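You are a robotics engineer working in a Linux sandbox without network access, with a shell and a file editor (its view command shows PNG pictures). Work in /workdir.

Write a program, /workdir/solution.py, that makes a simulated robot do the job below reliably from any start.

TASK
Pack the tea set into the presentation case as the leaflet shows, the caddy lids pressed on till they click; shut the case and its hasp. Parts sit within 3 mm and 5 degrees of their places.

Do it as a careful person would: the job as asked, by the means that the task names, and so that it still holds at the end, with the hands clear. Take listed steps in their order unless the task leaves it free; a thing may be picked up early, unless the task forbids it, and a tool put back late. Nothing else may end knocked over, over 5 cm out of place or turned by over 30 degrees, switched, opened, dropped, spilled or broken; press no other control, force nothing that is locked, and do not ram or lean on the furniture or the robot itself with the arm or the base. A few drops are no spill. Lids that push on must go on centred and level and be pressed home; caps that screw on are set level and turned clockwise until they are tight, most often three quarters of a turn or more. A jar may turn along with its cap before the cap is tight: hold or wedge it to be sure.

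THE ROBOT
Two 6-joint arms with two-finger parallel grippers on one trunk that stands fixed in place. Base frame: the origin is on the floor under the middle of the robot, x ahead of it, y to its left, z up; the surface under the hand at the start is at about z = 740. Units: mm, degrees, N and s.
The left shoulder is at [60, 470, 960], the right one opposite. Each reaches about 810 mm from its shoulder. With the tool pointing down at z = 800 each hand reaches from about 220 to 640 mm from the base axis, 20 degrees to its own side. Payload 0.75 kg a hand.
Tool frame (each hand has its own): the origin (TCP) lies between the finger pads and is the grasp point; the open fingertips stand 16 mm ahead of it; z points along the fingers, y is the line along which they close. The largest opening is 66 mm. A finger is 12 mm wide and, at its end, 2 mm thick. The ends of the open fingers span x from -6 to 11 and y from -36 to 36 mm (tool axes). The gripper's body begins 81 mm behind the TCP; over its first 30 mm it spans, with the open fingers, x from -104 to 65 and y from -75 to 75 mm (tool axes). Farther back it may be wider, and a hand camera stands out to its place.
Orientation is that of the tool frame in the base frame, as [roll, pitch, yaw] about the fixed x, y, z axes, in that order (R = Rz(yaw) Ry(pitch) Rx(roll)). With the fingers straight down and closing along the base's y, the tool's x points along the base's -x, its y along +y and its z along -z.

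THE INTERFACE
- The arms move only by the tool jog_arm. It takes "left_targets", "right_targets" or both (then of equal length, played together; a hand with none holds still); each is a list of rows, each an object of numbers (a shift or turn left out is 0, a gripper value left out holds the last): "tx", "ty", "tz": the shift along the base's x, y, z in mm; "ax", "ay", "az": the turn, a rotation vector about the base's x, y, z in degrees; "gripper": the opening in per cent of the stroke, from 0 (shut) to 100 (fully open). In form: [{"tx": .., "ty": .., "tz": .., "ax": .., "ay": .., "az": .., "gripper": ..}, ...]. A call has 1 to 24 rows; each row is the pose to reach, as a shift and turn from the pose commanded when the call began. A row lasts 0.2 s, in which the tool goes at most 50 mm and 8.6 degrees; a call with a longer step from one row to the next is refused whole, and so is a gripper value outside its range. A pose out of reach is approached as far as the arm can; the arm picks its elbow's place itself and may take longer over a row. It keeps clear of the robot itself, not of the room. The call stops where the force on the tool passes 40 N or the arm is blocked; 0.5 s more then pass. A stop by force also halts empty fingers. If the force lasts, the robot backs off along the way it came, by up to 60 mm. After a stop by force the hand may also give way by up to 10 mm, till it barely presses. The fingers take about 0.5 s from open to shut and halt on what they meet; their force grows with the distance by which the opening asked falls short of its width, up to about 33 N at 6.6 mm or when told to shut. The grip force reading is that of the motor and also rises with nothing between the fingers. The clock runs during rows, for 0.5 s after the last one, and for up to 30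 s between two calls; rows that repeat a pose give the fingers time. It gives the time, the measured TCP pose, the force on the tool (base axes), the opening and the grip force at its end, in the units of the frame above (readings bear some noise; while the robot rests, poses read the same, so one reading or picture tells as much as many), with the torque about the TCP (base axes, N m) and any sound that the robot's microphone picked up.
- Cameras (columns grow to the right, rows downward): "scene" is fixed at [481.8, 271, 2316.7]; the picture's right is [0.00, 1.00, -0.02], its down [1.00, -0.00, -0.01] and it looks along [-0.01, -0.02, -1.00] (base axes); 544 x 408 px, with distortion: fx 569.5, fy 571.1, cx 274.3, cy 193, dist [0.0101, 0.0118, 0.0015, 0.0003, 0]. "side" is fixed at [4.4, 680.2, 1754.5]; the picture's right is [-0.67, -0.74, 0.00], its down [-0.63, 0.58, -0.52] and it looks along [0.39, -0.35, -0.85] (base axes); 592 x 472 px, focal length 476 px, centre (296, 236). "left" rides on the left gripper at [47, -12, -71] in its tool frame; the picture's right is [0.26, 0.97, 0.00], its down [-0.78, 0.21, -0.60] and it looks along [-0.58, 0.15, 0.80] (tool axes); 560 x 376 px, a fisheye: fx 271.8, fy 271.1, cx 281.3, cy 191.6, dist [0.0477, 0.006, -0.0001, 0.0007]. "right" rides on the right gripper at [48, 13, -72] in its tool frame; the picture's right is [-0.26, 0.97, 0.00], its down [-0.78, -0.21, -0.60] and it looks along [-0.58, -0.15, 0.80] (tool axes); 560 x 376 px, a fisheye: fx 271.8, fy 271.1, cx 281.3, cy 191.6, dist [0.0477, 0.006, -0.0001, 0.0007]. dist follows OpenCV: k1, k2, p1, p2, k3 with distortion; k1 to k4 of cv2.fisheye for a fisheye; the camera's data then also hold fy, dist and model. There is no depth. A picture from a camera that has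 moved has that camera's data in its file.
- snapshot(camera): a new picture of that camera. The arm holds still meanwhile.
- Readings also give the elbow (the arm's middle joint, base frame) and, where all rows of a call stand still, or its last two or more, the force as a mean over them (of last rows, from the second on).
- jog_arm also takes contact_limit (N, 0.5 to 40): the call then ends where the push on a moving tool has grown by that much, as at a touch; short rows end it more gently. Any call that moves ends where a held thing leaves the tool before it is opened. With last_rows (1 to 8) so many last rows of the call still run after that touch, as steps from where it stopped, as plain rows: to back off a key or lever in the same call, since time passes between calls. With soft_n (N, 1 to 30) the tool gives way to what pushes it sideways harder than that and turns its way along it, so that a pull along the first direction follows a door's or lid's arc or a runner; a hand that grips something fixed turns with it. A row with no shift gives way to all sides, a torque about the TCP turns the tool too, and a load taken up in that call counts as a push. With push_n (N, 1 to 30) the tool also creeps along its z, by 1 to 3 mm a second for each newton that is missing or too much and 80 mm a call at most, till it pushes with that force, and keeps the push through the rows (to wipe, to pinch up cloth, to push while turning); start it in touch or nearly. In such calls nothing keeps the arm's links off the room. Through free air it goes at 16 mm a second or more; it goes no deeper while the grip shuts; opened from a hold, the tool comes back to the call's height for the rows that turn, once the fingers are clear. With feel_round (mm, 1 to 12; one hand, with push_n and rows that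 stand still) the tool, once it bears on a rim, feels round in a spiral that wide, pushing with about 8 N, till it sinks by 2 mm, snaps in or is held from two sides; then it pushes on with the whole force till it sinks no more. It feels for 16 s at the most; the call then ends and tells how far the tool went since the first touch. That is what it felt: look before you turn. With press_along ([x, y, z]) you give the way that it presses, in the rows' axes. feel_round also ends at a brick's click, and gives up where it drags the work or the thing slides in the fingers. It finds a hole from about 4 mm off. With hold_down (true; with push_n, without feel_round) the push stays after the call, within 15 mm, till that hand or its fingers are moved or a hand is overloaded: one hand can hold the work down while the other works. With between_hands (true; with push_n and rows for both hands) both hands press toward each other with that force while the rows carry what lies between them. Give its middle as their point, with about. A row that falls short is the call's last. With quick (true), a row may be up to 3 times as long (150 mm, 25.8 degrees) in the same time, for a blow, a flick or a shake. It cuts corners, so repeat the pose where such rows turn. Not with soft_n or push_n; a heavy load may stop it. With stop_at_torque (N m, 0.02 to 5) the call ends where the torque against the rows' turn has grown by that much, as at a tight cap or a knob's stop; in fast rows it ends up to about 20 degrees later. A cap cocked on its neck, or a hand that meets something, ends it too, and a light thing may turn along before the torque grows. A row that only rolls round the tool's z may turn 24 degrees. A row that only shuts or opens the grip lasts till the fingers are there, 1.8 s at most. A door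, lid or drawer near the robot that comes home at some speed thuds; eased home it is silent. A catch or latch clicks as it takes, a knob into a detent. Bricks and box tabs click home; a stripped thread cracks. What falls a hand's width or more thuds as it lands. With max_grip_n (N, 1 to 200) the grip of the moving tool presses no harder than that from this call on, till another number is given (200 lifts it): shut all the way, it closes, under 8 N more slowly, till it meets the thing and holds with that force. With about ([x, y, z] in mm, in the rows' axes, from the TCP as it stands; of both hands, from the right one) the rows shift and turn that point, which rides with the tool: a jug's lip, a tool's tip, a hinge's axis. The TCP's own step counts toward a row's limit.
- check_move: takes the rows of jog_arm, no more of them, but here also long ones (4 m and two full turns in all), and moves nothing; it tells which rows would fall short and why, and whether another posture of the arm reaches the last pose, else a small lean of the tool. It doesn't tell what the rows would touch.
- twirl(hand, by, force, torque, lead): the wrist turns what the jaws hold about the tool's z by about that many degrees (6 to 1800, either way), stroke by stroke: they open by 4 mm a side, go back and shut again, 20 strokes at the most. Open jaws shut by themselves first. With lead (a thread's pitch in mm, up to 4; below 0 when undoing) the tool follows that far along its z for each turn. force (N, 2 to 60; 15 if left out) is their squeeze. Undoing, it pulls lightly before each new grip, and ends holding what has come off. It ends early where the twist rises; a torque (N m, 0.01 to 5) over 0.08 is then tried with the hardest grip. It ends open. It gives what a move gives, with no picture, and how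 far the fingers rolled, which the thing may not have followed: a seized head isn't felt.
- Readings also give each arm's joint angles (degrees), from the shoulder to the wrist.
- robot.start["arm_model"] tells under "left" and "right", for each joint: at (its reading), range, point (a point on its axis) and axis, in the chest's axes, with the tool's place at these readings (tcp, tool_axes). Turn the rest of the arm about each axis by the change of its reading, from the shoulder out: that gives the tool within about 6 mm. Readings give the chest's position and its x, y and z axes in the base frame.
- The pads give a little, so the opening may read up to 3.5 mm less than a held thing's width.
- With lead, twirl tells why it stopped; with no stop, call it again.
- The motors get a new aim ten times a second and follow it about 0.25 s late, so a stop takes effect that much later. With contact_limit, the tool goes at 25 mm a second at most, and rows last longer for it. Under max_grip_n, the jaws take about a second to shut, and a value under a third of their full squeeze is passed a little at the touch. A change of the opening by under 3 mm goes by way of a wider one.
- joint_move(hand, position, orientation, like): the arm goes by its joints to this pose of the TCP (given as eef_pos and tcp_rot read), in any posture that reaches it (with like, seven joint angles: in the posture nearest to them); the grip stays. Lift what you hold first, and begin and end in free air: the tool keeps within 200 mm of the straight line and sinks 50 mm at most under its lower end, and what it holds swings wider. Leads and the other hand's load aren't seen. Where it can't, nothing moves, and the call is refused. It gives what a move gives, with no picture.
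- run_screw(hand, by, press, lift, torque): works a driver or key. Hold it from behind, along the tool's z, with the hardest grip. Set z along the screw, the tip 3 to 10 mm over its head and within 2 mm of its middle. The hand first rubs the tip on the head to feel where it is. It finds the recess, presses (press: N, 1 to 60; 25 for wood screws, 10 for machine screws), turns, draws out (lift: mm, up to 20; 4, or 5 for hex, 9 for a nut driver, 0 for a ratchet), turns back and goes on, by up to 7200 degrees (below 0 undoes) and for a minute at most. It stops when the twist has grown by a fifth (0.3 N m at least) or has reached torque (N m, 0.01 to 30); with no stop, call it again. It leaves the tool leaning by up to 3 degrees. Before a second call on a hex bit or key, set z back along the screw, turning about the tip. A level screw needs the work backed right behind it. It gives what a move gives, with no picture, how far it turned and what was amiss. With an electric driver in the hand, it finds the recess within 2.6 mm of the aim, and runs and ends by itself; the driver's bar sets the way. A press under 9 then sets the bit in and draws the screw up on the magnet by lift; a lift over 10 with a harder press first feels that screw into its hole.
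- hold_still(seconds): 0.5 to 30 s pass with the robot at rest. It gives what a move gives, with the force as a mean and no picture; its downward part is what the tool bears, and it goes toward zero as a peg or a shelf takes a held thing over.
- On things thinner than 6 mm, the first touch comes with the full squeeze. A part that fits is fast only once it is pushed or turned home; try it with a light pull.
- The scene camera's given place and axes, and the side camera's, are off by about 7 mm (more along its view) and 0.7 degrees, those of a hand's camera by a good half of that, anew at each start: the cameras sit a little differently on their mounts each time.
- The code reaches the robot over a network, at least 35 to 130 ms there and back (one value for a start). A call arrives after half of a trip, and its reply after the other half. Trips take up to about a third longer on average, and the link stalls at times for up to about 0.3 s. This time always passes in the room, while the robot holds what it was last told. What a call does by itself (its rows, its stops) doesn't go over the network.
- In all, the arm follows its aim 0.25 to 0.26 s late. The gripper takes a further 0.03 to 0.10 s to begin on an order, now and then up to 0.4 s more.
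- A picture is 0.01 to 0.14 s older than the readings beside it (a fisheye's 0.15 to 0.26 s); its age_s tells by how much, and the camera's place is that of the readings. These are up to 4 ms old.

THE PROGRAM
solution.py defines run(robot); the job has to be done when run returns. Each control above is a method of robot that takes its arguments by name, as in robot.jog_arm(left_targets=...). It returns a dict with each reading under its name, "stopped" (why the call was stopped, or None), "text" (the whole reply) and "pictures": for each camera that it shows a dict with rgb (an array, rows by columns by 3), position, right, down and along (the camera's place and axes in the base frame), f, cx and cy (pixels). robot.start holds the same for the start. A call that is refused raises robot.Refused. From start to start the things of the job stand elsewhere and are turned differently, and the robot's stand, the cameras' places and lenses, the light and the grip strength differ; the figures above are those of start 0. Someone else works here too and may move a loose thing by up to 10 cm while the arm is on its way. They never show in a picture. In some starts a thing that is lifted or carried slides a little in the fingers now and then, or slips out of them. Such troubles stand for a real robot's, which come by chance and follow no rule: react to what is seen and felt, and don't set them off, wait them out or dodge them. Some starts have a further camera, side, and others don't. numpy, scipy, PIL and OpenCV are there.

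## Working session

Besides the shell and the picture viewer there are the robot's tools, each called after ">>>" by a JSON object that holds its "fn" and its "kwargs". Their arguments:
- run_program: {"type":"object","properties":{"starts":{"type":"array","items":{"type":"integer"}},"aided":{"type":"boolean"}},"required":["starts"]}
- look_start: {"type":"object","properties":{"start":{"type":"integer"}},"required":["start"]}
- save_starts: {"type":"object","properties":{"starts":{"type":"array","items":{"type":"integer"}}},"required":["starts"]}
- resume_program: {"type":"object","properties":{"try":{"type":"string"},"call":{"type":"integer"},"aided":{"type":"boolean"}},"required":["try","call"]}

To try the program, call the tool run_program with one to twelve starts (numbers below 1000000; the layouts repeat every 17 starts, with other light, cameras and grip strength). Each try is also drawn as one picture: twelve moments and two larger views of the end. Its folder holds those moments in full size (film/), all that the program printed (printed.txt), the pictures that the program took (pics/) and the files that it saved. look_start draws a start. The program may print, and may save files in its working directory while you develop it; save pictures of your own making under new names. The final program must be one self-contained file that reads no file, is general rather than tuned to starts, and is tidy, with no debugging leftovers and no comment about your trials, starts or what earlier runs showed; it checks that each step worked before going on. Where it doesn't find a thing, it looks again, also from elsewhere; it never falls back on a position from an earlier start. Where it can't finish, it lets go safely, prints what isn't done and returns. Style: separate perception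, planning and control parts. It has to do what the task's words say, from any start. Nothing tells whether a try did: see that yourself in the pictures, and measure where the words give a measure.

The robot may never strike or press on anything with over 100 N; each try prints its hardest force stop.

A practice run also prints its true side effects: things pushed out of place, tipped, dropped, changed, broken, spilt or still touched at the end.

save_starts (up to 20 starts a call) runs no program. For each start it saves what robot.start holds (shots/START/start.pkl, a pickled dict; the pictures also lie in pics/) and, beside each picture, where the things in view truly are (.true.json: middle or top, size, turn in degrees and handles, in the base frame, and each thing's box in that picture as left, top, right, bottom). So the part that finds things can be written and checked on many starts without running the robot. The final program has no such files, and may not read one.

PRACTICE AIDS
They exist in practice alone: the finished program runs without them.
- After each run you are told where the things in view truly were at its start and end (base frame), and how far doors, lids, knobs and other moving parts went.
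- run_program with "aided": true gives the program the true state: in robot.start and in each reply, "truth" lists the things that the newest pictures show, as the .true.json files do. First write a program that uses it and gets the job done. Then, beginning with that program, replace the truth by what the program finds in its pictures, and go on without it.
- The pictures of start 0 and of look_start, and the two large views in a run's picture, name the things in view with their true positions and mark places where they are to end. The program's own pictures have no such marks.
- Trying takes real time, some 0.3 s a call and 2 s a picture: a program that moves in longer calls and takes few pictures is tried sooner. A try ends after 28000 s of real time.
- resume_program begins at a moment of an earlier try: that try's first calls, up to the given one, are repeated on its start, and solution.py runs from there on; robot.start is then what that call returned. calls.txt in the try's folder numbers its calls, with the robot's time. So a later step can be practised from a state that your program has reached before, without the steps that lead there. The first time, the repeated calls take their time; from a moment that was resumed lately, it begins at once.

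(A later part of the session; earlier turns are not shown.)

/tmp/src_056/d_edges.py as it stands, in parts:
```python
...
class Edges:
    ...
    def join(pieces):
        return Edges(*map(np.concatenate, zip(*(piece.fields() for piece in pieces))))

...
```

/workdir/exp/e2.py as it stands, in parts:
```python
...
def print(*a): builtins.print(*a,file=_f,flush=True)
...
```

>>> {"fn": "run_program", "kwargs": {"starts": [145,146,147,148,149,150,151,152,153,154,155,156]}}

```text
start 145: the program crashed; ended at 1072 s after 654 calls; force stops 0; side effects: none; picture: runs/058_start145/film.png
truly, at the start (base frame, mm): presentation case middle [471.0, -30.0, 762.0], turned -90.0 degrees; teapot middle [570.0, 477.0, 765.0], turned -144.0 degrees; infuser middle [443.0, 200.0, 764.0], turned -156.0 degrees; teapot lid middle [275.0, 170.0, 756.0], turned -84.0 degrees; pitcher middle [359.0, 421.0, 773.0], turned 174.0 degrees; tea sieve middle [445.0, 327.0, 757.0], turned 31.0 degrees; red caddy middle [550.0, 279.0, 777.0], turned -43.0 degrees; green caddy middle [595.0, 372.0, 777.0], turned -44.0 degrees; bamboo saucer middle [299.0, 91.0, 747.0], turned -158.0 degrees; flowered cup middle [391.0, -500.0, 760.0], turned -42.0 degrees; bamboo saucer middle [334.0, -276.0, 755.0], turned 95.0 degrees; flowered cup middle [304.0, -141.0, 757.0], turned 135.0 degrees; bamboo saucer middle [283.0, -349.0, 753.0], turned 85.0 degrees; flowered cup middle [540.0, -321.0, 765.0], turned -151.0 degrees; bamboo saucer middle [383.0, -378.0, 755.0], turned 16.0 degrees; flowered cup middle [491.0, -526.0, 757.0], turned -1.0 degrees
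truly, at the end (base frame, mm): presentation case middle [471.0, -29.0, 762.0], turned -90.0 degrees; teapot middle [525.0, 63.0, 774.0], turned -91.0 degrees; infuser middle [526.0, 61.0, 785.0], turned 179.0 degrees; teapot lid middle [525.0, 62.0, 808.0], turned 49.0 degrees; pitcher middle [527.0, -41.0, 777.0], turned -163.0 degrees; tea sieve middle [526.0, -40.0, 801.0], turned 44.0 degrees; red caddy middle [527.0, -102.0, 781.0], turned -80.0 degrees; green caddy middle [527.0, -155.0, 781.0], turned -43.0 degrees; bamboo saucer middle [449.0, 81.0, 779.0], turned -152.0 degrees; flowered cup middle [450.0, -66.0, 793.0], turned 158.0 degrees; bamboo saucer middle [450.0, 6.0, 779.0], turned 55.0 degrees; flowered cup middle [449.0, 82.0, 793.0], turned 164.0 degrees; bamboo saucer middle [449.0, -142.0, 779.0], turned 142.0 degrees; flowered cup middle [449.0, 7.0, 793.0], turned -114.0 degrees; bamboo saucer middle [450.0, -67.0, 779.0], turned 47.0 degrees; flowered cup middle [451.0, -142.0, 793.0], turned 59.0 degrees
packing the teapot: the teapot does not sit in the fingers as it should
packing the sieve: the sieve is not where it was
checking the parts: the cup has left its place
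Traceback (most recent call last):
  File "solution.py", line 3722, in run
    job.work()
    ~~~~~~~~^^
  File "solution.py", line 3599, in work
    self.insist('checking the parts', lambda: self.inspected or self.open_places(), self.inspect)
    ~~~~~~~~~~~^^^^^^^^^^^^^^^^^^^^^^^^^^^^^^^^^^^^^^^^^^^^^^^^^^^^^^^^^^^^^^^^^^^^^^^^^^^^^^^^^^
  File "solution.py", line 3617, in insist
    self.recover(mishap)
    ~~~~~~~~~~~~^^^^^^^^
  File "solution.py", line 3645, in recover
    return rig.take_stock()
           ~~~~~~~~~~~~~~^^
  File "solution.py", line 3131, in take_stock
    found, doubtful = find_parts(world, views)
                      ~~~~~~~~~~^^^^^^^^^^^^^^
  File "solution.py", line 2005, in find_parts
    spots = candidates(world, footprints, missing)
  File "solution.py", line 1986, in candidates
    for spot, shapes in source if wanted > 0 else ():
                        ^^^^^^^^^^^^^^^^^^^^^^^^^^^^
  File "solution.py", line 1973, in covered_spots
    if not has_its_top(part, best) or see_packed(world, best, part, part.place).merit < SEEN:
           ~~~~~~~~~~~^^^^^^^^^^^^
  File "solution.py", line 2085, in has_its_top
    points = apply(part.T, Edges.circle(UP * (shape.height - 3.0), 0.5 * shape.profile[-1, 0], ANY_CHANGE, 12).point)
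                                                                         ^^^^^^^^^^^^^
AttributeError: 'Scoop' object has no attribute 'profile'

start 146: the program ran to its end; ended at 1108 s after 681 calls; force stops 0; side effects: none; picture: runs/058_start146/film.png
truly, at the start (base frame, mm): presentation case middle [497.0, 68.0, 762.0], turned -92.0 degrees; teapot middle [485.0, 483.0, 773.0], turned -162.0 degrees; infuser middle [426.0, 349.0, 764.0], turned -69.0 degrees; teapot lid middle [269.0, 427.0, 752.0], turned -8.0 degrees; pitcher middle [597.0, 384.0, 773.0], turned 121.0 degrees; tea sieve middle [312.0, 124.0, 749.0], turned -102.0 degrees; red caddy middle [298.0, 246.0, 774.0], turned 39.0 degrees; green caddy middle [285.0, 579.0, 769.0], turned 174.0 degrees; bamboo saucer middle [305.0, -177.0, 755.0], turned -102.0 degrees; flowered cup middle [515.0, -165.0, 765.0], turned -90.0 degrees; bamboo saucer middle [298.0, 22.0, 747.0], turned 101.0 degrees; flowered cup middle [340.0, -438.0, 757.0], turned 87.0 degrees; bamboo saucer middle [445.0, -233.0, 755.0], turned -101.0 degrees; flowered cup middle [652.0, -189.0, 759.0], turned -27.0 degrees; bamboo saucer middle [302.0, -340.0, 755.0], turned -174.0 degrees; flowered cup middle [601.0, -305.0, 765.0], turned 165.0 degrees
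truly, at the end (base frame, mm): presentation case middle [470.0, 74.0, 762.0], turned -90.0 degrees; teapot middle [526.0, 164.0, 774.0], turned -88.0 degrees; infuser middle [526.0, 164.0, 785.0], turned 174.0 degrees; teapot lid middle [526.0, 164.0, 808.0], turned -130.0 degrees; pitcher middle [527.0, 62.0, 777.0], turned 82.0 degrees; tea sieve middle [527.0, 62.0, 801.0], turned 113.0 degrees; red caddy middle [526.0, -1.0, 781.0], turned 54.0 degrees; green caddy middle [527.0, -52.0, 781.0], turned 5.0 degrees; bamboo saucer middle [449.0, 110.0, 779.0], turned -103.0 degrees; flowered cup middle [449.0, 184.0, 793.0], turned 0.0 degrees; bamboo saucer middle [450.0, 184.0, 779.0], turned 124.0 degrees; flowered cup middle [449.0, -37.0, 793.0], turned 61.0 degrees; bamboo saucer middle [450.0, 36.0, 779.0], turned 113.0 degrees; flowered cup middle [449.0, 110.0, 793.0], turned 41.0 degrees; bamboo saucer middle [448.0, -39.0, 779.0], turned -80.0 degrees; flowered cup middle [450.0, 36.0, 793.0], turned -83.0 degrees
packing the red caddy: the red caddy cannot be set down as it is held
packing the cup 3: the cup has slipped out of the fingers
The tea set is packed; the case and its hasp are shut.

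start 147: the program ran to its end; ended at 1371 s after 862 calls; force stops 0; side effects: none; picture: runs/058_start147/film.png
truly, at the start (base frame, mm): presentation case middle [544.0, 66.0, 762.0], turned 179.0 degrees; teapot middle [320.0, 513.0, 773.0], turned -62.0 degrees; infuser middle [319.0, 351.0, 764.0], turned 148.0 degrees; teapot lid middle [432.0, 573.0, 752.0], turned -130.0 degrees; pitcher middle [525.0, 378.0, 773.0], turned 179.0 degrees; tea sieve middle [289.0, 210.0, 749.0], turned -118.0 degrees; red caddy middle [510.0, 276.0, 777.0], turned 47.0 degrees; green caddy middle [613.0, 419.0, 777.0], turned 165.0 degrees; bamboo saucer middle [311.0, 114.0, 747.0], turned -151.0 degrees; flowered cup middle [392.0, -421.0, 757.0], turned 49.0 degrees; bamboo saucer middle [356.0, -304.0, 755.0], turned 166.0 degrees; flowered cup middle [317.0, -12.0, 757.0], turned 18.0 degrees; bamboo saucer middle [422.0, -117.0, 754.0], turned 125.0 degrees; flowered cup middle [685.0, -256.0, 757.0], turned -168.0 degrees; bamboo saucer middle [532.0, -246.0, 755.0], turned -112.0 degrees; flowered cup middle [500.0, -421.0, 757.0], turned 115.0 degrees
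truly, at the end (base frame, mm): presentation case middle [469.0, 71.0, 762.0], turned -88.0 degrees; teapot middle [519.0, 164.0, 774.0], turned -87.0 degrees; infuser middle [521.0, 163.0, 785.0], turned 38.0 degrees; teapot lid middle [521.0, 163.0, 808.0], turned 77.0 degrees; pitcher middle [525.0, 60.0, 777.0], turned 158.0 degrees; tea sieve middle [526.0, 60.0, 801.0], turned 83.0 degrees; red caddy middle [527.0, 0.0, 781.0], turned -71.0 degrees; green caddy middle [528.0, -51.0, 781.0], turned 89.0 degrees; bamboo saucer middle [443.0, 180.0, 779.0], turned -142.0 degrees; flowered cup middle [451.0, -42.0, 793.0], turned 81.0 degrees; bamboo saucer middle [453.0, -42.0, 779.0], turned 106.0 degrees; flowered cup middle [442.0, 181.0, 793.0], turned -105.0 degrees; bamboo saucer middle [448.0, 33.0, 779.0], turned -166.0 degrees; flowered cup middle [445.0, 107.0, 793.0], turned -128.0 degrees; bamboo saucer middle [446.0, 106.0, 779.0], turned -56.0 degrees; flowered cup middle [450.0, 32.0, 793.0], turned 127.0 degrees
packing the pitcher: the pitcher is not where it was
packing the scoop: the scoop has slipped out of the fingers
packing the scoop: the scoop is not between the fingers
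packing the scoop: the scoop is not where it was
packing the scoop: the scoop is not where it was
packing the scoop: the scoop is not where it was
packing the scoop: the scoop is not where it was
Giving up: packing the scoop has failed.
Not done: the scoop is not packed; the lid is not shut; the hasp is not shut.

start 148: the simulator could not run this start; take another

start 149: the program ran to its end; ended at 1130 s after 689 calls; force stops 0; side effects: none; picture: runs/058_start149/film.png
truly, at the start (base frame, mm): presentation case middle [471.0, 70.0, 762.0], turned -90.0 degrees; teapot middle [311.0, 467.0, 773.0], turned -153.0 degrees; infuser middle [422.0, 374.0, 764.0], turned -137.0 degrees; teapot lid middle [270.0, 375.0, 752.0], turned 99.0 degrees; pitcher middle [591.0, 316.0, 773.0], turned -70.0 degrees; tea sieve middle [501.0, 313.0, 757.0], turned -9.0 degrees; red caddy middle [312.0, 143.0, 769.0], turned 26.0 degrees; green caddy middle [560.0, 575.0, 769.0], turned 66.0 degrees; bamboo saucer middle [306.0, 62.0, 747.0], turned -72.0 degrees; flowered cup middle [437.0, -179.0, 765.0], turned -13.0 degrees; bamboo saucer middle [294.0, -288.0, 755.0], turned -62.0 degrees; flowered cup middle [357.0, -400.0, 765.0], turned -144.0 degrees; bamboo saucer middle [579.0, -360.0, 755.0], turned 161.0 degrees; flowered cup middle [700.0, -104.0, 757.0], turned -117.0 degrees; bamboo saucer middle [732.0, -213.0, 747.0], turned -118.0 degrees; flowered cup middle [459.0, -262.0, 765.0], turned 46.0 degrees
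truly, at the end (base frame, mm): presentation case middle [460.0, 89.0, 762.0], turned -89.0 degrees; teapot middle [514.0, 180.0, 774.0], turned -90.0 degrees; infuser middle [515.0, 179.0, 785.0], turned 102.0 degrees; teapot lid middle [515.0, 179.0, 808.0], turned -6.0 degrees; pitcher middle [514.0, 78.0, 777.0], turned -35.0 degrees; tea sieve middle [513.0, 78.0, 801.0], turned -170.0 degrees; red caddy middle [517.0, 17.0, 781.0], turned -40.0 degrees; green caddy middle [517.0, -36.0, 781.0], turned -13.0 degrees; bamboo saucer middle [438.0, 199.0, 779.0], turned -72.0 degrees; flowered cup middle [438.0, 199.0, 793.0], turned 36.0 degrees; bamboo saucer middle [439.0, 127.0, 779.0], turned -50.0 degrees; flowered cup middle [441.0, -23.0, 793.0], turned -112.0 degrees; bamboo saucer middle [440.0, -22.0, 779.0], turned -134.0 degrees; flowered cup middle [439.0, 125.0, 793.0], turned 138.0 degrees; bamboo scoop middle [387.0, 87.0, 782.0], turned -89.0 degrees; red caddy lid middle [517.0, 17.0, 805.0], turned -147.0 degrees
The tea set is packed; the case and its hasp are shut.

start 150: the program ran to its end; ended at 964 s after 609 calls; force stops 0; side effects: none; picture: runs/058_start150/film.png
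truly, at the start (base frame, mm): presentation case middle [486.0, -34.0, 762.0], turned -88.0 degrees; teapot middle [296.0, 421.0, 773.0], turned 49.0 degrees; infuser middle [318.0, 242.0, 764.0], turned -132.0 degrees; teapot lid middle [288.0, 86.0, 752.0], turned -108.0 degrees; pitcher middle [437.0, 485.0, 765.0], turned 157.0 degrees; tea sieve middle [466.0, 205.0, 757.0], turned 142.0 degrees; red caddy middle [549.0, 483.0, 769.0], turned -168.0 degrees; green caddy middle [497.0, 354.0, 777.0], turned 160.0 degrees; bamboo saucer middle [327.0, -331.0, 755.0], turned 77.0 degrees; flowered cup middle [343.0, -515.0, 759.0], turned 157.0 degrees; bamboo saucer middle [298.0, -55.0, 747.0], turned 22.0 degrees; flowered cup middle [651.0, -343.0, 759.0], turned 151.0 degrees; bamboo saucer middle [523.0, -337.0, 755.0], turned 1.0 degrees; flowered cup middle [683.0, -260.0, 757.0], turned 97.0 degrees; bamboo saucer middle [474.0, -493.0, 753.0], turned 175.0 degrees; flowered cup middle [417.0, -346.0, 765.0], turned 160.0 degrees
truly, at the end (base frame, mm): presentation case middle [488.0, -37.0, 762.0], turned -88.0 degrees; teapot middle [541.0, 56.0, 774.0], turned -87.0 degrees; infuser middle [540.0, 55.0, 785.0], turned 164.0 degrees; teapot lid middle [540.0, 54.0, 808.0], turned 122.0 degrees; pitcher middle [542.0, -46.0, 777.0], turned 79.0 degrees; tea sieve middle [542.0, -45.0, 801.0], turned 171.0 degrees; red caddy middle [546.0, -108.0, 781.0], turned 140.0 degrees; green caddy middle [549.0, -161.0, 781.0], turned 170.0 degrees; bamboo saucer middle [469.0, -75.0, 779.0], turned 89.0 degrees; flowered cup middle [471.0, -151.0, 793.0], turned -8.0 degrees; bamboo saucer middle [461.0, 72.0, 779.0], turned 38.0 degrees; flowered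 cup middle [469.0, -75.0, 793.0], turned -62.0 degrees; bamboo saucer middle [465.0, -1.0, 779.0], turned 35.0 degrees; flowered cup middle [462.0, 72.0, 793.0], turned 104.0 degrees; bamboo saucer middle [470.0, -149.0, 779.0], turned -126.0 degrees; flowered cup middle [466.0, -2.0, 793.0], turned -178.0 degrees
The tea set is packed; the case and its hasp are shut.

start 151: the program crashed; ended at 1304 s after 740 calls; force stops 0; side effects: none; picture: runs/058_start151/film.png
truly, at the start (base frame, mm): presentation case middle [622.0, 218.0, 762.0], turned -19.0 degrees; teapot middle [351.0, 570.0, 773.0], turned 34.0 degrees; infuser middle [476.0, 544.0, 764.0], turned 95.0 degrees; teapot lid middle [635.0, 439.0, 760.0], turned -101.0 degrees; pitcher middle [386.0, 372.0, 765.0], turned -11.0 degrees; tea sieve middle [649.0, 719.0, 749.0], turned -121.0 degrees; red caddy middle [569.0, 496.0, 777.0], turned -156.0 degrees; green caddy middle [495.0, 466.0, 777.0], turned 64.0 degrees; bamboo saucer middle [374.0, 240.0, 747.0], turned 64.0 degrees; flowered cup middle [660.0, -52.0, 765.0], turned -87.0 degrees; bamboo saucer middle [671.0, -163.0, 755.0], turned 129.0 degrees; flowered cup middle [323.0, -19.0, 757.0], turned -164.0 degrees; bamboo saucer middle [420.0, -1.0, 755.0], turned -159.0 degrees; flowered cup middle [554.0, -251.0, 757.0], turned 93.0 degrees; bamboo saucer middle [373.0, 108.0, 747.0], turned 6.0 degrees; flowered cup middle [379.0, -184.0, 765.0], turned -166.0 degrees
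truly, at the end (base frame, mm): presentation case middle [478.0, 220.0, 762.0], turned -86.0 degrees; teapot middle [526.0, 314.0, 774.0], turned -85.0 degrees; infuser middle [526.0, 312.0, 785.0], turned -57.0 degrees; teapot lid middle [526.0, 313.0, 808.0], turned 74.0 degrees; pitcher middle [534.0, 212.0, 777.0], turned -51.0 degrees; tea sieve middle [534.0, 212.0, 801.0], turned -179.0 degrees; red caddy middle [537.0, 152.0, 781.0], turned 127.0 degrees; green caddy middle [542.0, 99.0, 781.0], turned -5.0 degrees; bamboo saucer middle [448.0, 330.0, 779.0], turned 90.0 degrees; flowered cup middle [463.0, 109.0, 793.0], turned -64.0 degrees; bamboo saucer middle [459.0, 183.0, 779.0], turned -149.0 degrees; flowered cup middle [448.0, 329.0, 793.0], turned -123.0 degrees; bamboo saucer middle [455.0, 257.0, 779.0], turned 42.0 degrees; flowered cup middle [459.0, 184.0, 793.0], turned 133.0 degrees; bamboo saucer middle [463.0, 108.0, 779.0], turned 8.0 degrees; flowered cup middle [457.0, 257.0, 793.0], turned -70.0 degrees
packing the cup 4: the cup cannot be taken as it lies
checking the parts: the cup has left its place
Traceback (most recent call last):
  File "solution.py", line 3722, in run
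    job.work()
    ~~~~~~~~^^
  File "solution.py", line 3599, in work
    self.insist('checking the parts', lambda: self.inspected or self.open_places(), self.inspect)
    ~~~~~~~~~~~^^^^^^^^^^^^^^^^^^^^^^^^^^^^^^^^^^^^^^^^^^^^^^^^^^^^^^^^^^^^^^^^^^^^^^^^^^^^^^^^^^
  File "solution.py", line 3617, in insist
    self.recover(mishap)
    ~~~~~~~~~~~~^^^^^^^^
  File "solution.py", line 3645, in recover
    return rig.take_stock()
           ~~~~~~~~~~~~~~^^
  File "solution.py", line 3131, in take_stock
    found, doubtful = find_parts(world, views)
                      ~~~~~~~~~~^^^^^^^^^^^^^^
  File "solution.py", line 2005, in find_parts
    spots = candidates(world, footprints, missing)
  File "solution.py", line 1986, in candidates
    for spot, shapes in source if wanted > 0 else ():
                        ^^^^^^^^^^^^^^^^^^^^^^^^^^^^
  File "solution.py", line 1973, in covered_spots
    if not has_its_top(part, best) or see_packed(world, best, part, part.place).merit < SEEN:
           ~~~~~~~~~~~^^^^^^^^^^^^
  File "solution.py", line 2085, in has_its_top
    points = apply(part.T, Edges.circle(UP * (shape.height - 3.0), 0.5 * shape.profile[-1, 0], ANY_CHANGE, 12).point)
                                                                         ^^^^^^^^^^^^^
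AttributeError: 'Scoop' object has no attribute 'profile'

start 152: the program ran to its end; ended at 1034 s after 625 calls; force stops 0; side effects: none; picture: runs/058_start152/film.png
truly, at the start (base frame, mm): presentation case middle [651.0, -146.0, 762.0], turned -178.0 degrees; teapot middle [281.0, 314.0, 770.0], turned 99.0 degrees; infuser middle [321.0, -68.0, 756.0], turned -50.0 degrees; teapot lid middle [333.0, 217.0, 760.0], turned 6.0 degrees; pitcher middle [511.0, 318.0, 773.0], turned 63.0 degrees; tea sieve middle [329.0, 63.0, 757.0], turned -134.0 degrees; red caddy middle [481.0, 123.0, 777.0], turned 23.0 degrees; green caddy middle [621.0, 17.0, 769.0], turned -68.0 degrees; bamboo saucer middle [325.0, -162.0, 747.0], turned 98.0 degrees; flowered cup middle [548.0, -425.0, 765.0], turned -10.0 degrees; bamboo saucer middle [409.0, -631.0, 751.0], turned 66.0 degrees; flowered cup middle [781.0, -419.0, 757.0], turned -21.0 degrees; bamboo saucer middle [282.0, -528.0, 755.0], turned -49.0 degrees; flowered cup middle [296.0, -341.0, 765.0], turned -86.0 degrees; bamboo saucer middle [408.0, -513.0, 755.0], turned 172.0 degrees; flowered cup middle [529.0, -569.0, 765.0], turned 128.0 degrees
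truly, at the end (base frame, mm): presentation case middle [480.0, -135.0, 762.0], turned -91.0 degrees; teapot middle [536.0, -47.0, 774.0], turned -91.0 degrees; infuser middle [536.0, -48.0, 785.0], turned -98.0 degrees; teapot lid middle [536.0, -48.0, 808.0], turned -74.0 degrees; pitcher middle [536.0, -146.0, 777.0], turned 70.0 degrees; tea sieve middle [537.0, -146.0, 801.0], turned -132.0 degrees; red caddy middle [535.0, -207.0, 781.0], turned 25.0 degrees; green caddy middle [535.0, -260.0, 781.0], turned 15.0 degrees; bamboo saucer middle [460.0, -23.0, 779.0], turned 117.0 degrees; flowered cup middle [459.0, -97.0, 793.0], turned 33.0 degrees; bamboo saucer middle [457.0, -245.0, 779.0], turned 140.0 degrees; bamboo saucer middle [459.0, -171.0, 779.0], turned 1.0 degrees; flowered cup middle [461.0, -22.0, 793.0], turned 5.0 degrees; bamboo saucer middle [458.0, -98.0, 779.0], turned -130.0 degrees; flowered cup middle [458.0, -172.0, 793.0], turned 178.0 degrees; bamboo scoop middle [408.0, -133.0, 782.0], turned -91.0 degrees
The tea set is packed; the case and its hasp are shut.

start 153: the program ran to its end; ended at 1616 s after 923 calls; force stops 0; side effects: none; picture: runs/058_start153/film.png
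truly, at the start (base frame, mm): presentation case middle [495.0, 180.0, 762.0], turned -9.0 degrees; teapot middle [343.0, 543.0, 773.0], turned -90.0 degrees; infuser middle [256.0, 389.0, 757.0], turned 88.0 degrees; teapot lid middle [622.0, 674.0, 752.0], turned -16.0 degrees; pitcher middle [424.0, 557.0, 773.0], turned -70.0 degrees; tea sieve middle [494.0, 405.0, 757.0], turned 65.0 degrees; red caddy middle [580.0, 601.0, 777.0], turned -177.0 degrees; green caddy middle [595.0, 396.0, 777.0], turned -166.0 degrees; bamboo saucer middle [328.0, -13.0, 754.0], turned -47.0 degrees; flowered cup middle [619.0, 2.0, 757.0], turned 177.0 degrees; bamboo saucer middle [395.0, -332.0, 747.0], turned -3.0 degrees; flowered cup middle [570.0, -162.0, 765.0], turned -88.0 degrees; bamboo saucer middle [430.0, -61.0, 755.0], turned -90.0 degrees; flowered cup middle [401.0, -224.0, 765.0], turned -98.0 degrees; bamboo saucer middle [381.0, -142.0, 755.0], turned -2.0 degrees; flowered cup middle [684.0, -176.0, 757.0], turned -161.0 degrees
truly, at the end (base frame, mm): presentation case middle [474.0, 184.0, 762.0], turned -85.0 degrees; teapot middle [521.0, 279.0, 774.0], turned -86.0 degrees; infuser middle [520.0, 276.0, 785.0], turned -84.0 degrees; teapot lid middle [520.0, 278.0, 808.0], turned 3.0 degrees; pitcher middle [529.0, 176.0, 777.0], turned -170.0 degrees; tea sieve middle [529.0, 176.0, 801.0], turned -73.0 degrees; red caddy middle [536.0, 117.0, 781.0], turned 91.0 degrees; green caddy middle [542.0, 64.0, 781.0], turned -162.0 degrees; bamboo saucer middle [442.0, 292.0, 779.0], turned -110.0 degrees; flowered cup middle [441.0, 293.0, 793.0], turned 151.0 degrees; bamboo saucer middle [463.0, 73.0, 779.0], turned -154.0 degrees; flowered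 cup middle [448.0, 220.0, 793.0], turned -36.0 degrees; bamboo saucer middle [449.0, 219.0, 779.0], turned 102.0 degrees; flowered cup middle [456.0, 147.0, 793.0], turned -50.0 degrees; bamboo saucer middle [456.0, 147.0, 779.0], turned 105.0 degrees; flowered cup middle [461.0, 72.0, 793.0], turned -130.0 degrees
turning the case toward the robot: the sieve has slipped out of the fingers
turning the case toward the robot: the sieve is not where it was
packing the pitcher: the pitcher has slipped out of the fingers
packing the teapot lid: the teapot lid has slipped out of the fingers
packing the saucer 1: the saucer is not between the fingers
packing the saucer 4: the saucer has slipped out of the fingers
The tea set is packed; the case and its hasp are shut.

start 154: the program ran to its end; ended at 1138 s after 728 calls; force stops 0; side effects: none; picture: runs/058_start154/film.png
truly, at the start (base frame, mm): presentation case middle [555.0, 80.0, 762.0], turned -13.0 degrees; teapot middle [444.0, 446.0, 773.0], turned -3.0 degrees; infuser middle [291.0, 316.0, 764.0], turned 53.0 degrees; teapot lid middle [568.0, 570.0, 752.0], turned 3.0 degrees; pitcher middle [555.0, 395.0, 773.0], turned 172.0 degrees; tea sieve middle [466.0, 360.0, 757.0], turned -124.0 degrees; red caddy middle [581.0, 461.0, 777.0], turned 5.0 degrees; green caddy middle [389.0, 310.0, 777.0], turned 172.0 degrees; bamboo saucer middle [280.0, -289.0, 752.0], turned -88.0 degrees; flowered cup middle [463.0, -97.0, 760.0], turned 158.0 degrees; bamboo saucer middle [429.0, -257.0, 755.0], turned 161.0 degrees; flowered cup middle [615.0, -284.0, 765.0], turned -9.0 degrees; bamboo saucer middle [309.0, 145.0, 747.0], turned -135.0 degrees; flowered cup middle [711.0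, -183.0, 757.0], turned -163.0 degrees; bamboo saucer middle [383.0, -342.0, 755.0], turned -178.0 degrees; flowered cup middle [407.0, -441.0, 757.0], turned 106.0 degrees
truly, at the end (base frame, mm): presentation case middle [459.0, 55.0, 762.0], turned -92.0 degrees; teapot middle [516.0, 144.0, 774.0], turned -92.0 degrees; infuser middle [516.0, 143.0, 785.0], turned -56.0 degrees; teapot lid middle [516.0, 142.0, 808.0], turned 163.0 degrees; pitcher middle [512.0, 42.0, 777.0], turned 109.0 degrees; tea sieve middle [512.0, 41.0, 801.0], turned -107.0 degrees; red caddy middle [511.0, -21.0, 781.0], turned 66.0 degrees; green caddy middle [512.0, -72.0, 781.0], turned 114.0 degrees; bamboo saucer middle [437.0, 20.0, 779.0], turned 135.0 degrees; flowered cup middle [441.0, 165.0, 793.0], turned -46.0 degrees; bamboo saucer middle [438.0, 93.0, 779.0], turned -157.0 degrees; flowered cup middle [437.0, 20.0, 793.0], turned 26.0 degrees; bamboo saucer middle [440.0, 166.0, 779.0], turned -112.0 degrees; flowered cup middle [439.0, 93.0, 793.0], turned -152.0 degrees; bamboo saucer middle [435.0, -55.0, 779.0], turned -172.0 degrees; flowered cup middle [435.0, -56.0, 793.0], turned 156.0 degrees
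turning the case toward the robot: the saucer is not where it was
The tea set is packed; the case and its hasp are shut.

start 155: the program ran to its end; ended at 1322 s after 748 calls; force stops 0; side effects: none; picture: runs/058_start155/film.png
truly, at the start (base frame, mm): presentation case middle [589.0, 68.0, 762.0], turned 10.0 degrees; teapot middle [469.0, 587.0, 765.0], turned -178.0 degrees; infuser middle [483.0, 262.0, 764.0], turned 94.0 degrees; teapot lid middle [292.0, 313.0, 760.0], turned -73.0 degrees; pitcher middle [331.0, 576.0, 765.0], turned -131.0 degrees; tea sieve middle [322.0, 172.0, 749.0], turned 132.0 degrees; red caddy middle [584.0, 303.0, 777.0], turned -26.0 degrees; green caddy middle [293.0, 379.0, 777.0], turned 95.0 degrees; bamboo saucer middle [551.0, -339.0, 755.0], turned 54.0 degrees; flowered cup middle [335.0, -46.0, 757.0], turned -35.0 degrees; bamboo saucer middle [296.0, -313.0, 755.0], turned 132.0 degrees; flowered cup middle [529.0, -445.0, 757.0], turned -9.0 degrees; bamboo saucer middle [514.0, -177.0, 755.0], turned 8.0 degrees; flowered cup middle [330.0, -222.0, 765.0], turned -14.0 degrees; bamboo saucer middle [447.0, -333.0, 755.0], turned 143.0 degrees; flowered cup middle [714.0, -213.0, 757.0], turned 158.0 degrees
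truly, at the end (base frame, mm): presentation case middle [475.0, 55.0, 762.0], turned -89.0 degrees; teapot middle [529.0, 146.0, 774.0], turned -87.0 degrees; infuser middle [530.0, 146.0, 785.0], turned 62.0 degrees; teapot lid middle [530.0, 145.0, 808.0], turned -168.0 degrees; pitcher middle [532.0, 45.0, 777.0], turned 101.0 degrees; tea sieve middle [532.0, 45.0, 801.0], turned 74.0 degrees; red caddy middle [532.0, -17.0, 781.0], turned 145.0 degrees; green caddy middle [534.0, -69.0, 781.0], turned -31.0 degrees; bamboo saucer middle [456.0, -55.0, 779.0], turned -5.0 degrees; flowered cup middle [450.0, 165.0, 793.0], turned -27.0 degrees; bamboo saucer middle [454.0, 18.0, 779.0], turned -9.0 degrees; flowered cup middle [455.0, -57.0, 793.0], turned 36.0 degrees; bamboo saucer middle [452.0, 166.0, 779.0], turned 68.0 degrees; flowered cup middle [452.0, 91.0, 793.0], turned -59.0 degrees; bamboo saucer middle [453.0, 93.0, 779.0], turned -177.0 degrees; flowered cup middle [454.0, 19.0, 793.0], turned -152.0 degrees
packing the teapot: the infuser is not where it was
The tea set is packed; the case and its hasp are shut.

start 156: the program ran to its end; ended at 997 s after 531 calls; force stops 0; side effects: none; picture: runs/058_start156/film.png
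truly, at the start (base frame, mm): presentation case middle [521.0, 20.0, 762.0], turned -90.0 degrees; teapot middle [356.0, 286.0, 773.0], turned -147.0 degrees; infuser middle [598.0, 255.0, 764.0], turned 56.0 degrees; teapot lid middle [506.0, 322.0, 760.0], turned -47.0 degrees; pitcher middle [406.0, 383.0, 773.0], turned 7.0 degrees; tea sieve middle [598.0, 532.0, 749.0], turned 171.0 degrees; red caddy middle [586.0, 393.0, 777.0], turned 163.0 degrees; green caddy middle [318.0, 392.0, 769.0], turned 156.0 degrees; bamboo saucer middle [512.0, -291.0, 755.0], turned -178.0 degrees; flowered cup middle [348.0, -109.0, 757.0], turned 157.0 degrees; bamboo saucer middle [379.0, -334.0, 755.0], turned 75.0 degrees; flowered cup middle [765.0, -260.0, 757.0], turned 16.0 degrees; bamboo saucer middle [527.0, -199.0, 755.0], turned -45.0 degrees; flowered cup middle [312.0, -240.0, 759.0], turned -35.0 degrees; bamboo saucer middle [638.0, -409.0, 755.0], turned 30.0 degrees; flowered cup middle [535.0, -456.0, 759.0], turned 0.0 degrees
truly, at the end (base frame, mm): presentation case middle [466.0, 22.0, 762.0], turned -91.0 degrees; teapot middle [522.0, 112.0, 774.0], turned -90.0 degrees; infuser middle [684.0, 275.0, 762.0], turned 160.0 degrees; teapot lid middle [506.0, 322.0, 760.0], turned -47.0 degrees; pitcher middle [522.0, 9.0, 777.0], turned 17.0 degrees; tea sieve middle [598.0, 532.0, 749.0], turned 171.0 degrees; red caddy middle [586.0, 393.0, 777.0], turned 163.0 degrees; green caddy middle [318.0, 392.0, 769.0], turned 156.0 degrees; bamboo saucer middle [512.0, -291.0, 755.0], turned -178.0 degrees; flowered cup middle [406.0, -235.0, 765.0], turned 145.0 degrees; bamboo saucer middle [379.0, -334.0, 755.0], turned 75.0 degrees; flowered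 cup middle [765.0, -260.0, 757.0], turned 16.0 degrees; bamboo saucer middle [527.0, -199.0, 755.0], turned -45.0 degrees; flowered cup middle [312.0, -240.0, 759.0], turned -35.0 degrees; bamboo saucer middle [638.0, -409.0, 755.0], turned 30.0 degrees; flowered cup middle [535.0, -456.0, 759.0], turned 0.0 degrees
packing the infuser: the infuser has slipped out of the fingers
packing the infuser: the infuser cannot be taken as it lies
packing the infuser: the infuser cannot be taken as it lies
packing the infuser: the infuser is not where it was
packing the infuser: the infuser is not where it was
packing the infuser: the infuser is not where it was
packing the infuser: the infuser is not found
packing the infuser: the infuser is not found
packing the infuser: the infuser is not where it was
Giving up: packing the infuser has failed.
Not done: the infuser is not packed; the sieve is not packed; the teapot lid is not packed; the red caddy is not packed; the green caddy is not packed; the red lid is not packed; the green lid is not packed; the saucer 1 is not packed; the saucer 2 is not packed; the saucer 3 is not packed; the saucer 4 is not packed; the cup 1 is not packed; the cup 2 is not packed; the cup 3 is not packed; the cup 4 is not packed; the scoop is not packed; the lid is not shut; the hasp is not shut.
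```

```bash
cd /workdir; ls -l --time-style=full-iso runs/058_*/printed.txt | awk '{print $7,$9}' | cut -c1-8,19-; python3 - <<'E'
import glob,subprocess
for r,o in (('147','a'),('156','b')):
    p=sorted(glob.glob('runs/058_start%s/pics/*.png'%r),key=lambda f:int(f.split('/')[-1].split('_')[0]))
    print(r,' '.join(f.split('/')[-1][:-4].replace('_left','l').replace('_right','r').replace('_scene','S') for f in p[-(75 if r=='147' else 190):]))
E
sed -n 262,323p src/j_find.py
```

```text
18:20:14 runs/058_start145/printed.txt
18:21:42 runs/058_start146/printed.txt
18:30:09 runs/058_start147/printed.txt
18:22:44 runs/058_start149/printed.txt
18:14:30 runs/058_start150/printed.txt
18:27:59 runs/058_start151/printed.txt
18:16:22 runs/058_start152/printed.txt
18:37:19 runs/058_start153/printed.txt
18:21:53 runs/058_start154/printed.txt
18:28:11 runs/058_start155/printed.txt
18:13:58 runs/058_start156/printed.txt
147 750l 753r 755r 757r 759r 761r 763r 765r 767r 774S 776l 778l 780l 782l 784l 786l 788l 791r 793r 795r 797r 799r 801r 803r 805r 809S 811l 813l 815l 817l 819l 821l 823l 825l 828r 830r 832r 834r 836r 838r 840r 842r 846S 848l 850l 852l 854l 856l 858l 860l 863r 865r 867r 869r 871r 873r 875r 877r 881S 883l 885l 887l 889l 891l 893l 895l 898r 900r 902r 904r 906r 908r 910r 912r 916S
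156 136l 146S 148l 150l 152l 154l 157l 159l 161l 164r 167r 169r 171r 173r 175r 178r 181l 183l 186l 188S 190l 192l 194l 196l 198l 201l 204r 206r 208r 211r 213r 215r 219l 221l 223l 228S 230l 232l 234l 236l 238l 240l 242l 246r 248r 250r 252r 254r 256r 258r 262l 264l 269S 271l 273l 275l 277l 279l 281l 283l 285l 289r 291r 293r 295r 297r 299r 303l 305l 307l 311S 313l 315l 317l 319l 321l 323l 325l 328r 331r 333r 335r 337r 339r 341r 344l 347l 349l 353S 355l 357l 359l 361l 363l 365l 367l 369l 372r 374r 377r 379r 381r 383r 386l 388l 390l 395S 397l 399l 401l 403l 405l 407l 409l 412r 414r 416r 418r 421r 423r 425r 428l 430l 432l 434l 437S 439l 441l 443l 445l 447l 449l 452r 454r 456r 458r 460r 463r 465r 468l 470l 472l 474l 478l 480l 483S 484S 486l 488l 490l 492l 494l 496l 498l 500l 503r 505r 507r 509r 511r 514r 516r 519l 521l 523l 525l 527l 531l 533l 536S 537S 539l 541l 543l 545l 547l 549l 551l 554r 556r 558r 560r 562r 564r 566r 568r 572l 574l 576l 580S
            ranked = sorted(guesses[shape], key=lambda guess: -guess[0])
            starts = [guess[1:] for guess in ranked[:4 + len(ranked) // 20] if guess[0] > max(best_rough - 0.22, 0.2)]
            fits += [best_rest(shape, [start for start in starts if is_lying(start[0]) == lying], sights)
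                     for lying in {is_lying(T) for T, _ in starts}]
        best = max([0.0] + [part.merit for part in fits])
        if best > SURE + 0.06:
            break
    fits = [grounded(world, swivelled(part, sights), sights, slant) if part.merit > best - 0.15 else part
            for part in fits]
    return {part.shape: part for part in sorted(fits, key=lambda part: part.merit)}


def covered_spots(world, views):
    """Gives the tops of the packed parts that the views do not show as they should, each with what may lie on it."""
    for part in world.uppermost():
        best = [view for view, _ in best_sights(world, views, part.top, 2)]
        if not any(other.is_over(part) for other in world.parts):
            if not has_its_top(part, best) or see_packed(world, best, part, part.place).merit < SEEN:
                yield part.top, [shape for shape in TEA_SET if shape is not SCOOP]


def candidates(world, footprints, missing):
    """The spots that are not bare, each with the missing parts that may lie there.

    If the plain spots are too few, it tries on top of the packed parts, and, since steel mirrors the ground,
    where only some of the views show anything.
    """
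    spots, wanted = [], sum(shape is not SCOOP for shape in missing)
    for source, least in ((footprints.spots(0.3), 0.0), (covered_spots(world, footprints.views), WELL_SEEN),
                          (footprints.spots(0.65), 0.35)):
        for spot, shapes in source if wanted > 0 else ():
            shapes = [shape for shape in shapes if shape in missing]
            if not shapes:
                continue
            parts = identify(world, best_sights(world, footprints.views, spot, 4), spot, shapes)
            parts = {shape: part for shape, part in parts.items() if world.has_room_for(part)}
            best = max(parts.values(), key=lambda part: part.merit, default=Part(shapes[0], pose(spot)))
            if best.merit > max(SEEN, least):
                footprints.explain(best)
                wanted -= 1
            if best.merit >= least:
                spots.append((spot, parts))
    return spots


def find_parts(world, views):
    """The parts that the set still lacks, as far as the views show them; and the spots in doubt."""
    footprints = Footprints(world, views, world.middle[:2] + (-230, -600), world.middle[:2] + (375, 580))
    missing = world.missing()
    spots = candidates(world, footprints, missing)
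    merits = np.array([[parts[shape].merit if shape in parts else 0.0 for shape in missing] for _, parts in spots])
    found, doubtful = [], dict(enumerate(spot for spot, _ in spots))
    for i, k in zip(*linear_sum_assignment(merits.reshape(len(spots), len(missing)), maximize=True)):
        if merits[i, k] > SEEN:
            part = spots[i][1][missing[k]]
            found.append(part)
            if part.merit > max([SURE] + [other.merit + 0.04 for other in spots[i][1].values() if other is not part]):
                del doubtful[i]
    T = footprints.scoop() if SCOOP in missing else None
    if T is not None:
        found.append(best_rest(SCOOP, scoop_rests(world, T), best_sights(world, views, T[:3, 3], 3)))
    return found, [doubtful[i] for i in sorted(doubtful, key=lambda i: -merits[i].max(initial=0.0))]
```

```bash
cd /workdir && ls runs/058_start147/pics/*.png | sed 's/.*\///' | sort -n | awk -F_ '$1>660 && $1<752' | tr '\n' ' '; P=runs/058_start147/pics; ./py mont.py v/a.png 4 0.8 $(ls $P/*.png | awk -F/ '{split($4,a,"_"); if (a[1]>700 && a[1]<742 || a[1]>760 && a[1]<775 || a[1]==805 || a[1]==803|| a[1]==842|| a[1]==912) print}' | tail -16); P=runs/058_start156/pics; ./py mont.py v/b.png 4 0.8 $P/{146_scene,181_left,183_left,186_left,219_left,223_left,262_left,264_left,303_left,305_left,307_left,349_left,390_left,480_left,576_left,580_scene}.png; sed -n 44,202p src/j_find.py
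```

```text
661_right.png 663_right.png 671_right.png 674_left.png 676_left.png 678_left.png 680_left.png 690_left.png 699_left.png 702_right.png 704_right.png 711_right.png 713_right.png 722_right.png 725_right.png 727_right.png 736_scene.png 738_left.png 740_left.png 742_left.png 744_left.png 746_left.png 748_left.png 750_left.png         for view, weights in zip(views, self.weights):
            weights *= view.shows(self.points) & ~world.behind_case(view.eye, self.points, 4.0)
        self.inside_case = world.over_case(self.points, 4.0)
        clutter = np.uint8(~self.open | ~self.bare() & (self.weights.sum(0) > 0)).reshape(self.shape)
        wide = cv2.morphologyEx(np.pad(clutter, 40, 'edge'), cv2.MORPH_OPEN,
                                cv2.getStructuringElement(cv2.MORPH_ELLIPSE, (39, 39)))
        self.open &= wide[40:-40, 40:-40].ravel() == 0
        for part in world.parts:
            self.explain(part)

    def explain(self, part):
        """Leaves out the pixels that show this part."""
        for view, pixels, weights in zip(self.views, self.pixels, self.weights):
            mask = np.zeros_like(view.hidden)
            for hull in part.hulls():
                paint_hull(mask, view, hull)
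            if mask.any():
                weights *= sample(grown(mask, 2), pixels, 0, cv2.INTER_NEAREST) == 0

    def share(self, kinds, cells=slice(None)):
        return np.sum(self.weights[:, cells] * among(self.labels[:, cells], kinds), 0)

    def bare(self, quorum=0.3):
        share = np.where(self.inside_case, self.share((LINING, BAMBOO, NAVY, BOARD, DARK)),
                         self.share((TABLE, BOARD, BAMBOO)))
        return share > quorum * self.weights.sum(0)

    def spots(self, quorum):
        """Gives the middles of unexplained patches, the widest first, each with the shapes that its colours allow.

        A cell counts as bare if that share of the views shows it so.
        """
        while True:
            total = self.weights.sum(0)
            taken = np.uint8(self.open & (total > 0.2) & ~self.bare(quorum)).reshape(self.shape)
            width = cv2.distanceTransform(np.pad(taken, 1), cv2.DIST_L2, 5)[1:-1, 1:-1] * self.cell
            if width.max() < 8.5:
                return
            spot = self.points[cv2.GaussianBlur(width, (0, 0), 1.0).argmax()]
            away = np.linalg.norm((self.points - spot)[:, :2], axis=1)
            near = (away < 25.0) & (taken.ravel() > 0)
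            self.open &= away > max(width.max(), 15.0)
            yield spot, [shape for kinds, least, shapes in SHAPES_OF_MATERIAL for shape in shapes
                         if self.share(kinds, near).sum() > least * total[near].sum()]

    def scoop(self):
        """The rough pose of the longish patch that is yellower than the boards, or None."""
        yellow = np.zeros(len(self.points))
        for view, pixels, labels, weights in zip(self.views, self.pixels, self.labels, self.weights):
            level = np.log(sample(view.image, pixels) + 3)
            yellow += weights * (level[:, 1] - level[:, 2]) * among(labels, (BOARD, BAMBOO, LINING))
        yellow = yellow / (self.weights.sum(0) + 1e-3) + 0.07 * (self.points[:, 2] < TABLE_Z + 10.0)
        yellow = np.clip(yellow - 0.33, 0, 0.12) / 0.12 * (self.open & ~self.inside_case)
        yellow = np.float32(yellow).reshape(self.shape)
        offsets = self.cell * np.moveaxis(np.indices((49, 49)) - 24.0, 0, -1)
        best = (0.35, None)
        for yaw in range(0, 180, 5):
            beyond = np.max(np.abs(offsets @ turn_z(yaw)[:2, :2]) - vec(SCOOP.half_length, SCOOP.radius), -1)
            inner, outer = beyond < 0, (beyond > 3) & (beyond < 12)
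            merit = cv2.filter2D(yellow, -1, np.float32(inner / inner.sum() - outer / outer.sum()),
                                 borderType=cv2.BORDER_CONSTANT)
            if merit.max() > best[0]:
                best = (merit.max(), pose(self.points[merit.argmax()] - 7.0 * UP, turn_z(yaw)))
        return best[1]


def disc(reach, step):
    """Level shifts up to the reach."""
    axis = np.arange(-(reach // step), reach // step + 1) * step
    shifts = np.stack(np.meshgrid(axis, axis, [0.0]), -1).reshape(-1, 3)
    return shifts[np.linalg.norm(shifts, axis=1) <= reach]


def best_sights(world, views, spot, count, but=()):
    """The views that show the spot best, each with the pixels in which something may hide it."""
    around = spot + 25.0 * np.vstack([np.eye(3), -np.eye(3)[:2], 2 * UP])
    merits = [np.mean(view.shows(around) & ~world.behind_case(view.eye, around)) ** 2 * view.scale_at(spot)
              * (0.4 if 'case' in view.astray else 1.0) for view in views]
    return [(views[i], world.hidden_at(views[i], spot + 10.0 * UP, but))
            for i in np.argsort(merits)[::-1][:count] if merits[i] > 0.55 * max(merits)]


def resting_poses(world, shape, spot):
    """Ways in which the shape may rest with its middle over the spot, each with the information that it holds."""
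    ring = Edges.circle(spot, 30.0, ANY_CHANGE, 24)
    levels = world.ground(ring.point)

    def over_spot(R):
        return pose(spot - R @ shape.middle, R)

    for level in np.unique(levels):
        for tilt in shape.tilts:
            for yaw in range(0, 360, 30) if tilt % 180 else [0]:
                T = over_spot(turn_z(yaw) @ turn([0, tilt, 0]))
                points = apply(T, shape.body)
                lowest = points[:, 2].min(where=points[:, 0] > min(world.edge, spot[0] - 5.0), initial=np.inf)
                yield shifted(T, UP * (level - lowest)), LYING_TILTED if tilt % 180 else LYING_FLAT
    if np.ptp(levels):
        downhill = unit((levels.mean() - levels) @ ring.outward)
        for tilt in (12, 25):
            yield world.dropped(shape, over_spot(turn(np.cross(UP, downhill) * tilt))), LYING_TILTED
    if world.over_case(spot, 10.0):
        top = max([TABLE_Z + INSERT_TOP] + [part.top[2] for part in world.parts
                                            if norm((part.middle - spot)[:2]) < 45.0])
        for tilt, yaw in [(0, 0)] + [(tilt, yaw) for tilt in (15, 30, 50) for yaw in range(0, 360, 45)]:
            T = over_spot(turn_z(yaw) @ turn([0, tilt, 0]))
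            for level in np.arange(top, TABLE_Z + INSERT_TOP - 0.6 * shape.height, -8.0):
                yield shifted(T, UP * (level - apply(T, shape.body)[:, 2].min())), CAUGHT


def scoop_rests(world, T):
    """Ways in which the scoop may rest about the pose T: level, or with one end on something higher."""
    level = pose(T[:3, 3], turn_z(heading(T[:3, 0])))
    poses = [world.dropped(SCOOP, level @ pose(R=turn([0, pitch, 0]))) for pitch in np.arange(-12, 12.1, 0.5)]
    lowest = min(poses, key=lambda T: T[2, 3])
    prior = LYING_FLAT if lowest[2, 2] > 0.9999 else spread(8, 8, 0.3, 0.5, 0.5, 10)
    return [(shifted(lowest, lowest[:3, 1] * side), prior) for side in (0.0, 2.5, -2.5)]


def evidence(view, hidden, edges, uv, normals):
    """How well the picture bears out each edge sample at the pixels uv (up to 1), and whether it can tell."""
    seen = sample(hidden, uv, 1, cv2.INTER_NEAREST) == 0
    step = normals * max(1.5, 1.8 * view.scale_at(edges.point.mean(0)))
    inner, outer = np.log(sample(view.image, np.stack([uv - step, uv + step])) + 10)
    sharp = np.clip(strength(outer - inner, edges.change) / 0.3, -0.5, 1.0)
    within = np.maximum(view.holds(uv - step, edges.inside), sharp * (edges.inside >= MIRROR))
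    bounds = np.maximum(within - view.holds(uv + step, edges.inside),
                        np.where(view.lenient(edges, uv), 0.7 * sharp, -1.0))
    return seen * np.where(edges.inside > 0, bounds, sharp), seen


def contrast(shape, T, sights, shifts):
    """For each shift of the shape, roughly the share of its edges that the pictures have."""
    gain, count = np.zeros(len(shifts)), 8.0
    middle = apply(T, shape.middle)
    for view, hidden in sights:
        edges = shape.outline(apply(inverse(T), view.eye))[::2].placed(T)
        if len(edges):
            uv, normals = view.trace(edges)
            uv = uv + (view.project(middle + shifts) - view.project(middle))[:, None]
            gains, seen = evidence(view, hidden, edges, uv, normals)
            gain, count = gain + gains.sum(1), count + seen.sum(1)
    return gain / count


def aim_teapot(T, sights):
    """The teapot's pose, turned about its axis till its spout and its handle lie on those in the pictures."""
    def merit(T):
        total = 0.0
        for view, hidden in sights:
            edges = TEAPOT.tubes(apply(inverse(T), view.eye)).placed(T)
            if len(edges):
                gains, seen = evidence(view, hidden, edges, *view.trace(edges))
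                total += gains.sum() - 0.3 * seen.sum()
        return total

    return max((T @ pose(R=turn_z(angle)) for angle in np.arange(0.0, 360.0, 2.5)), key=merit)
```

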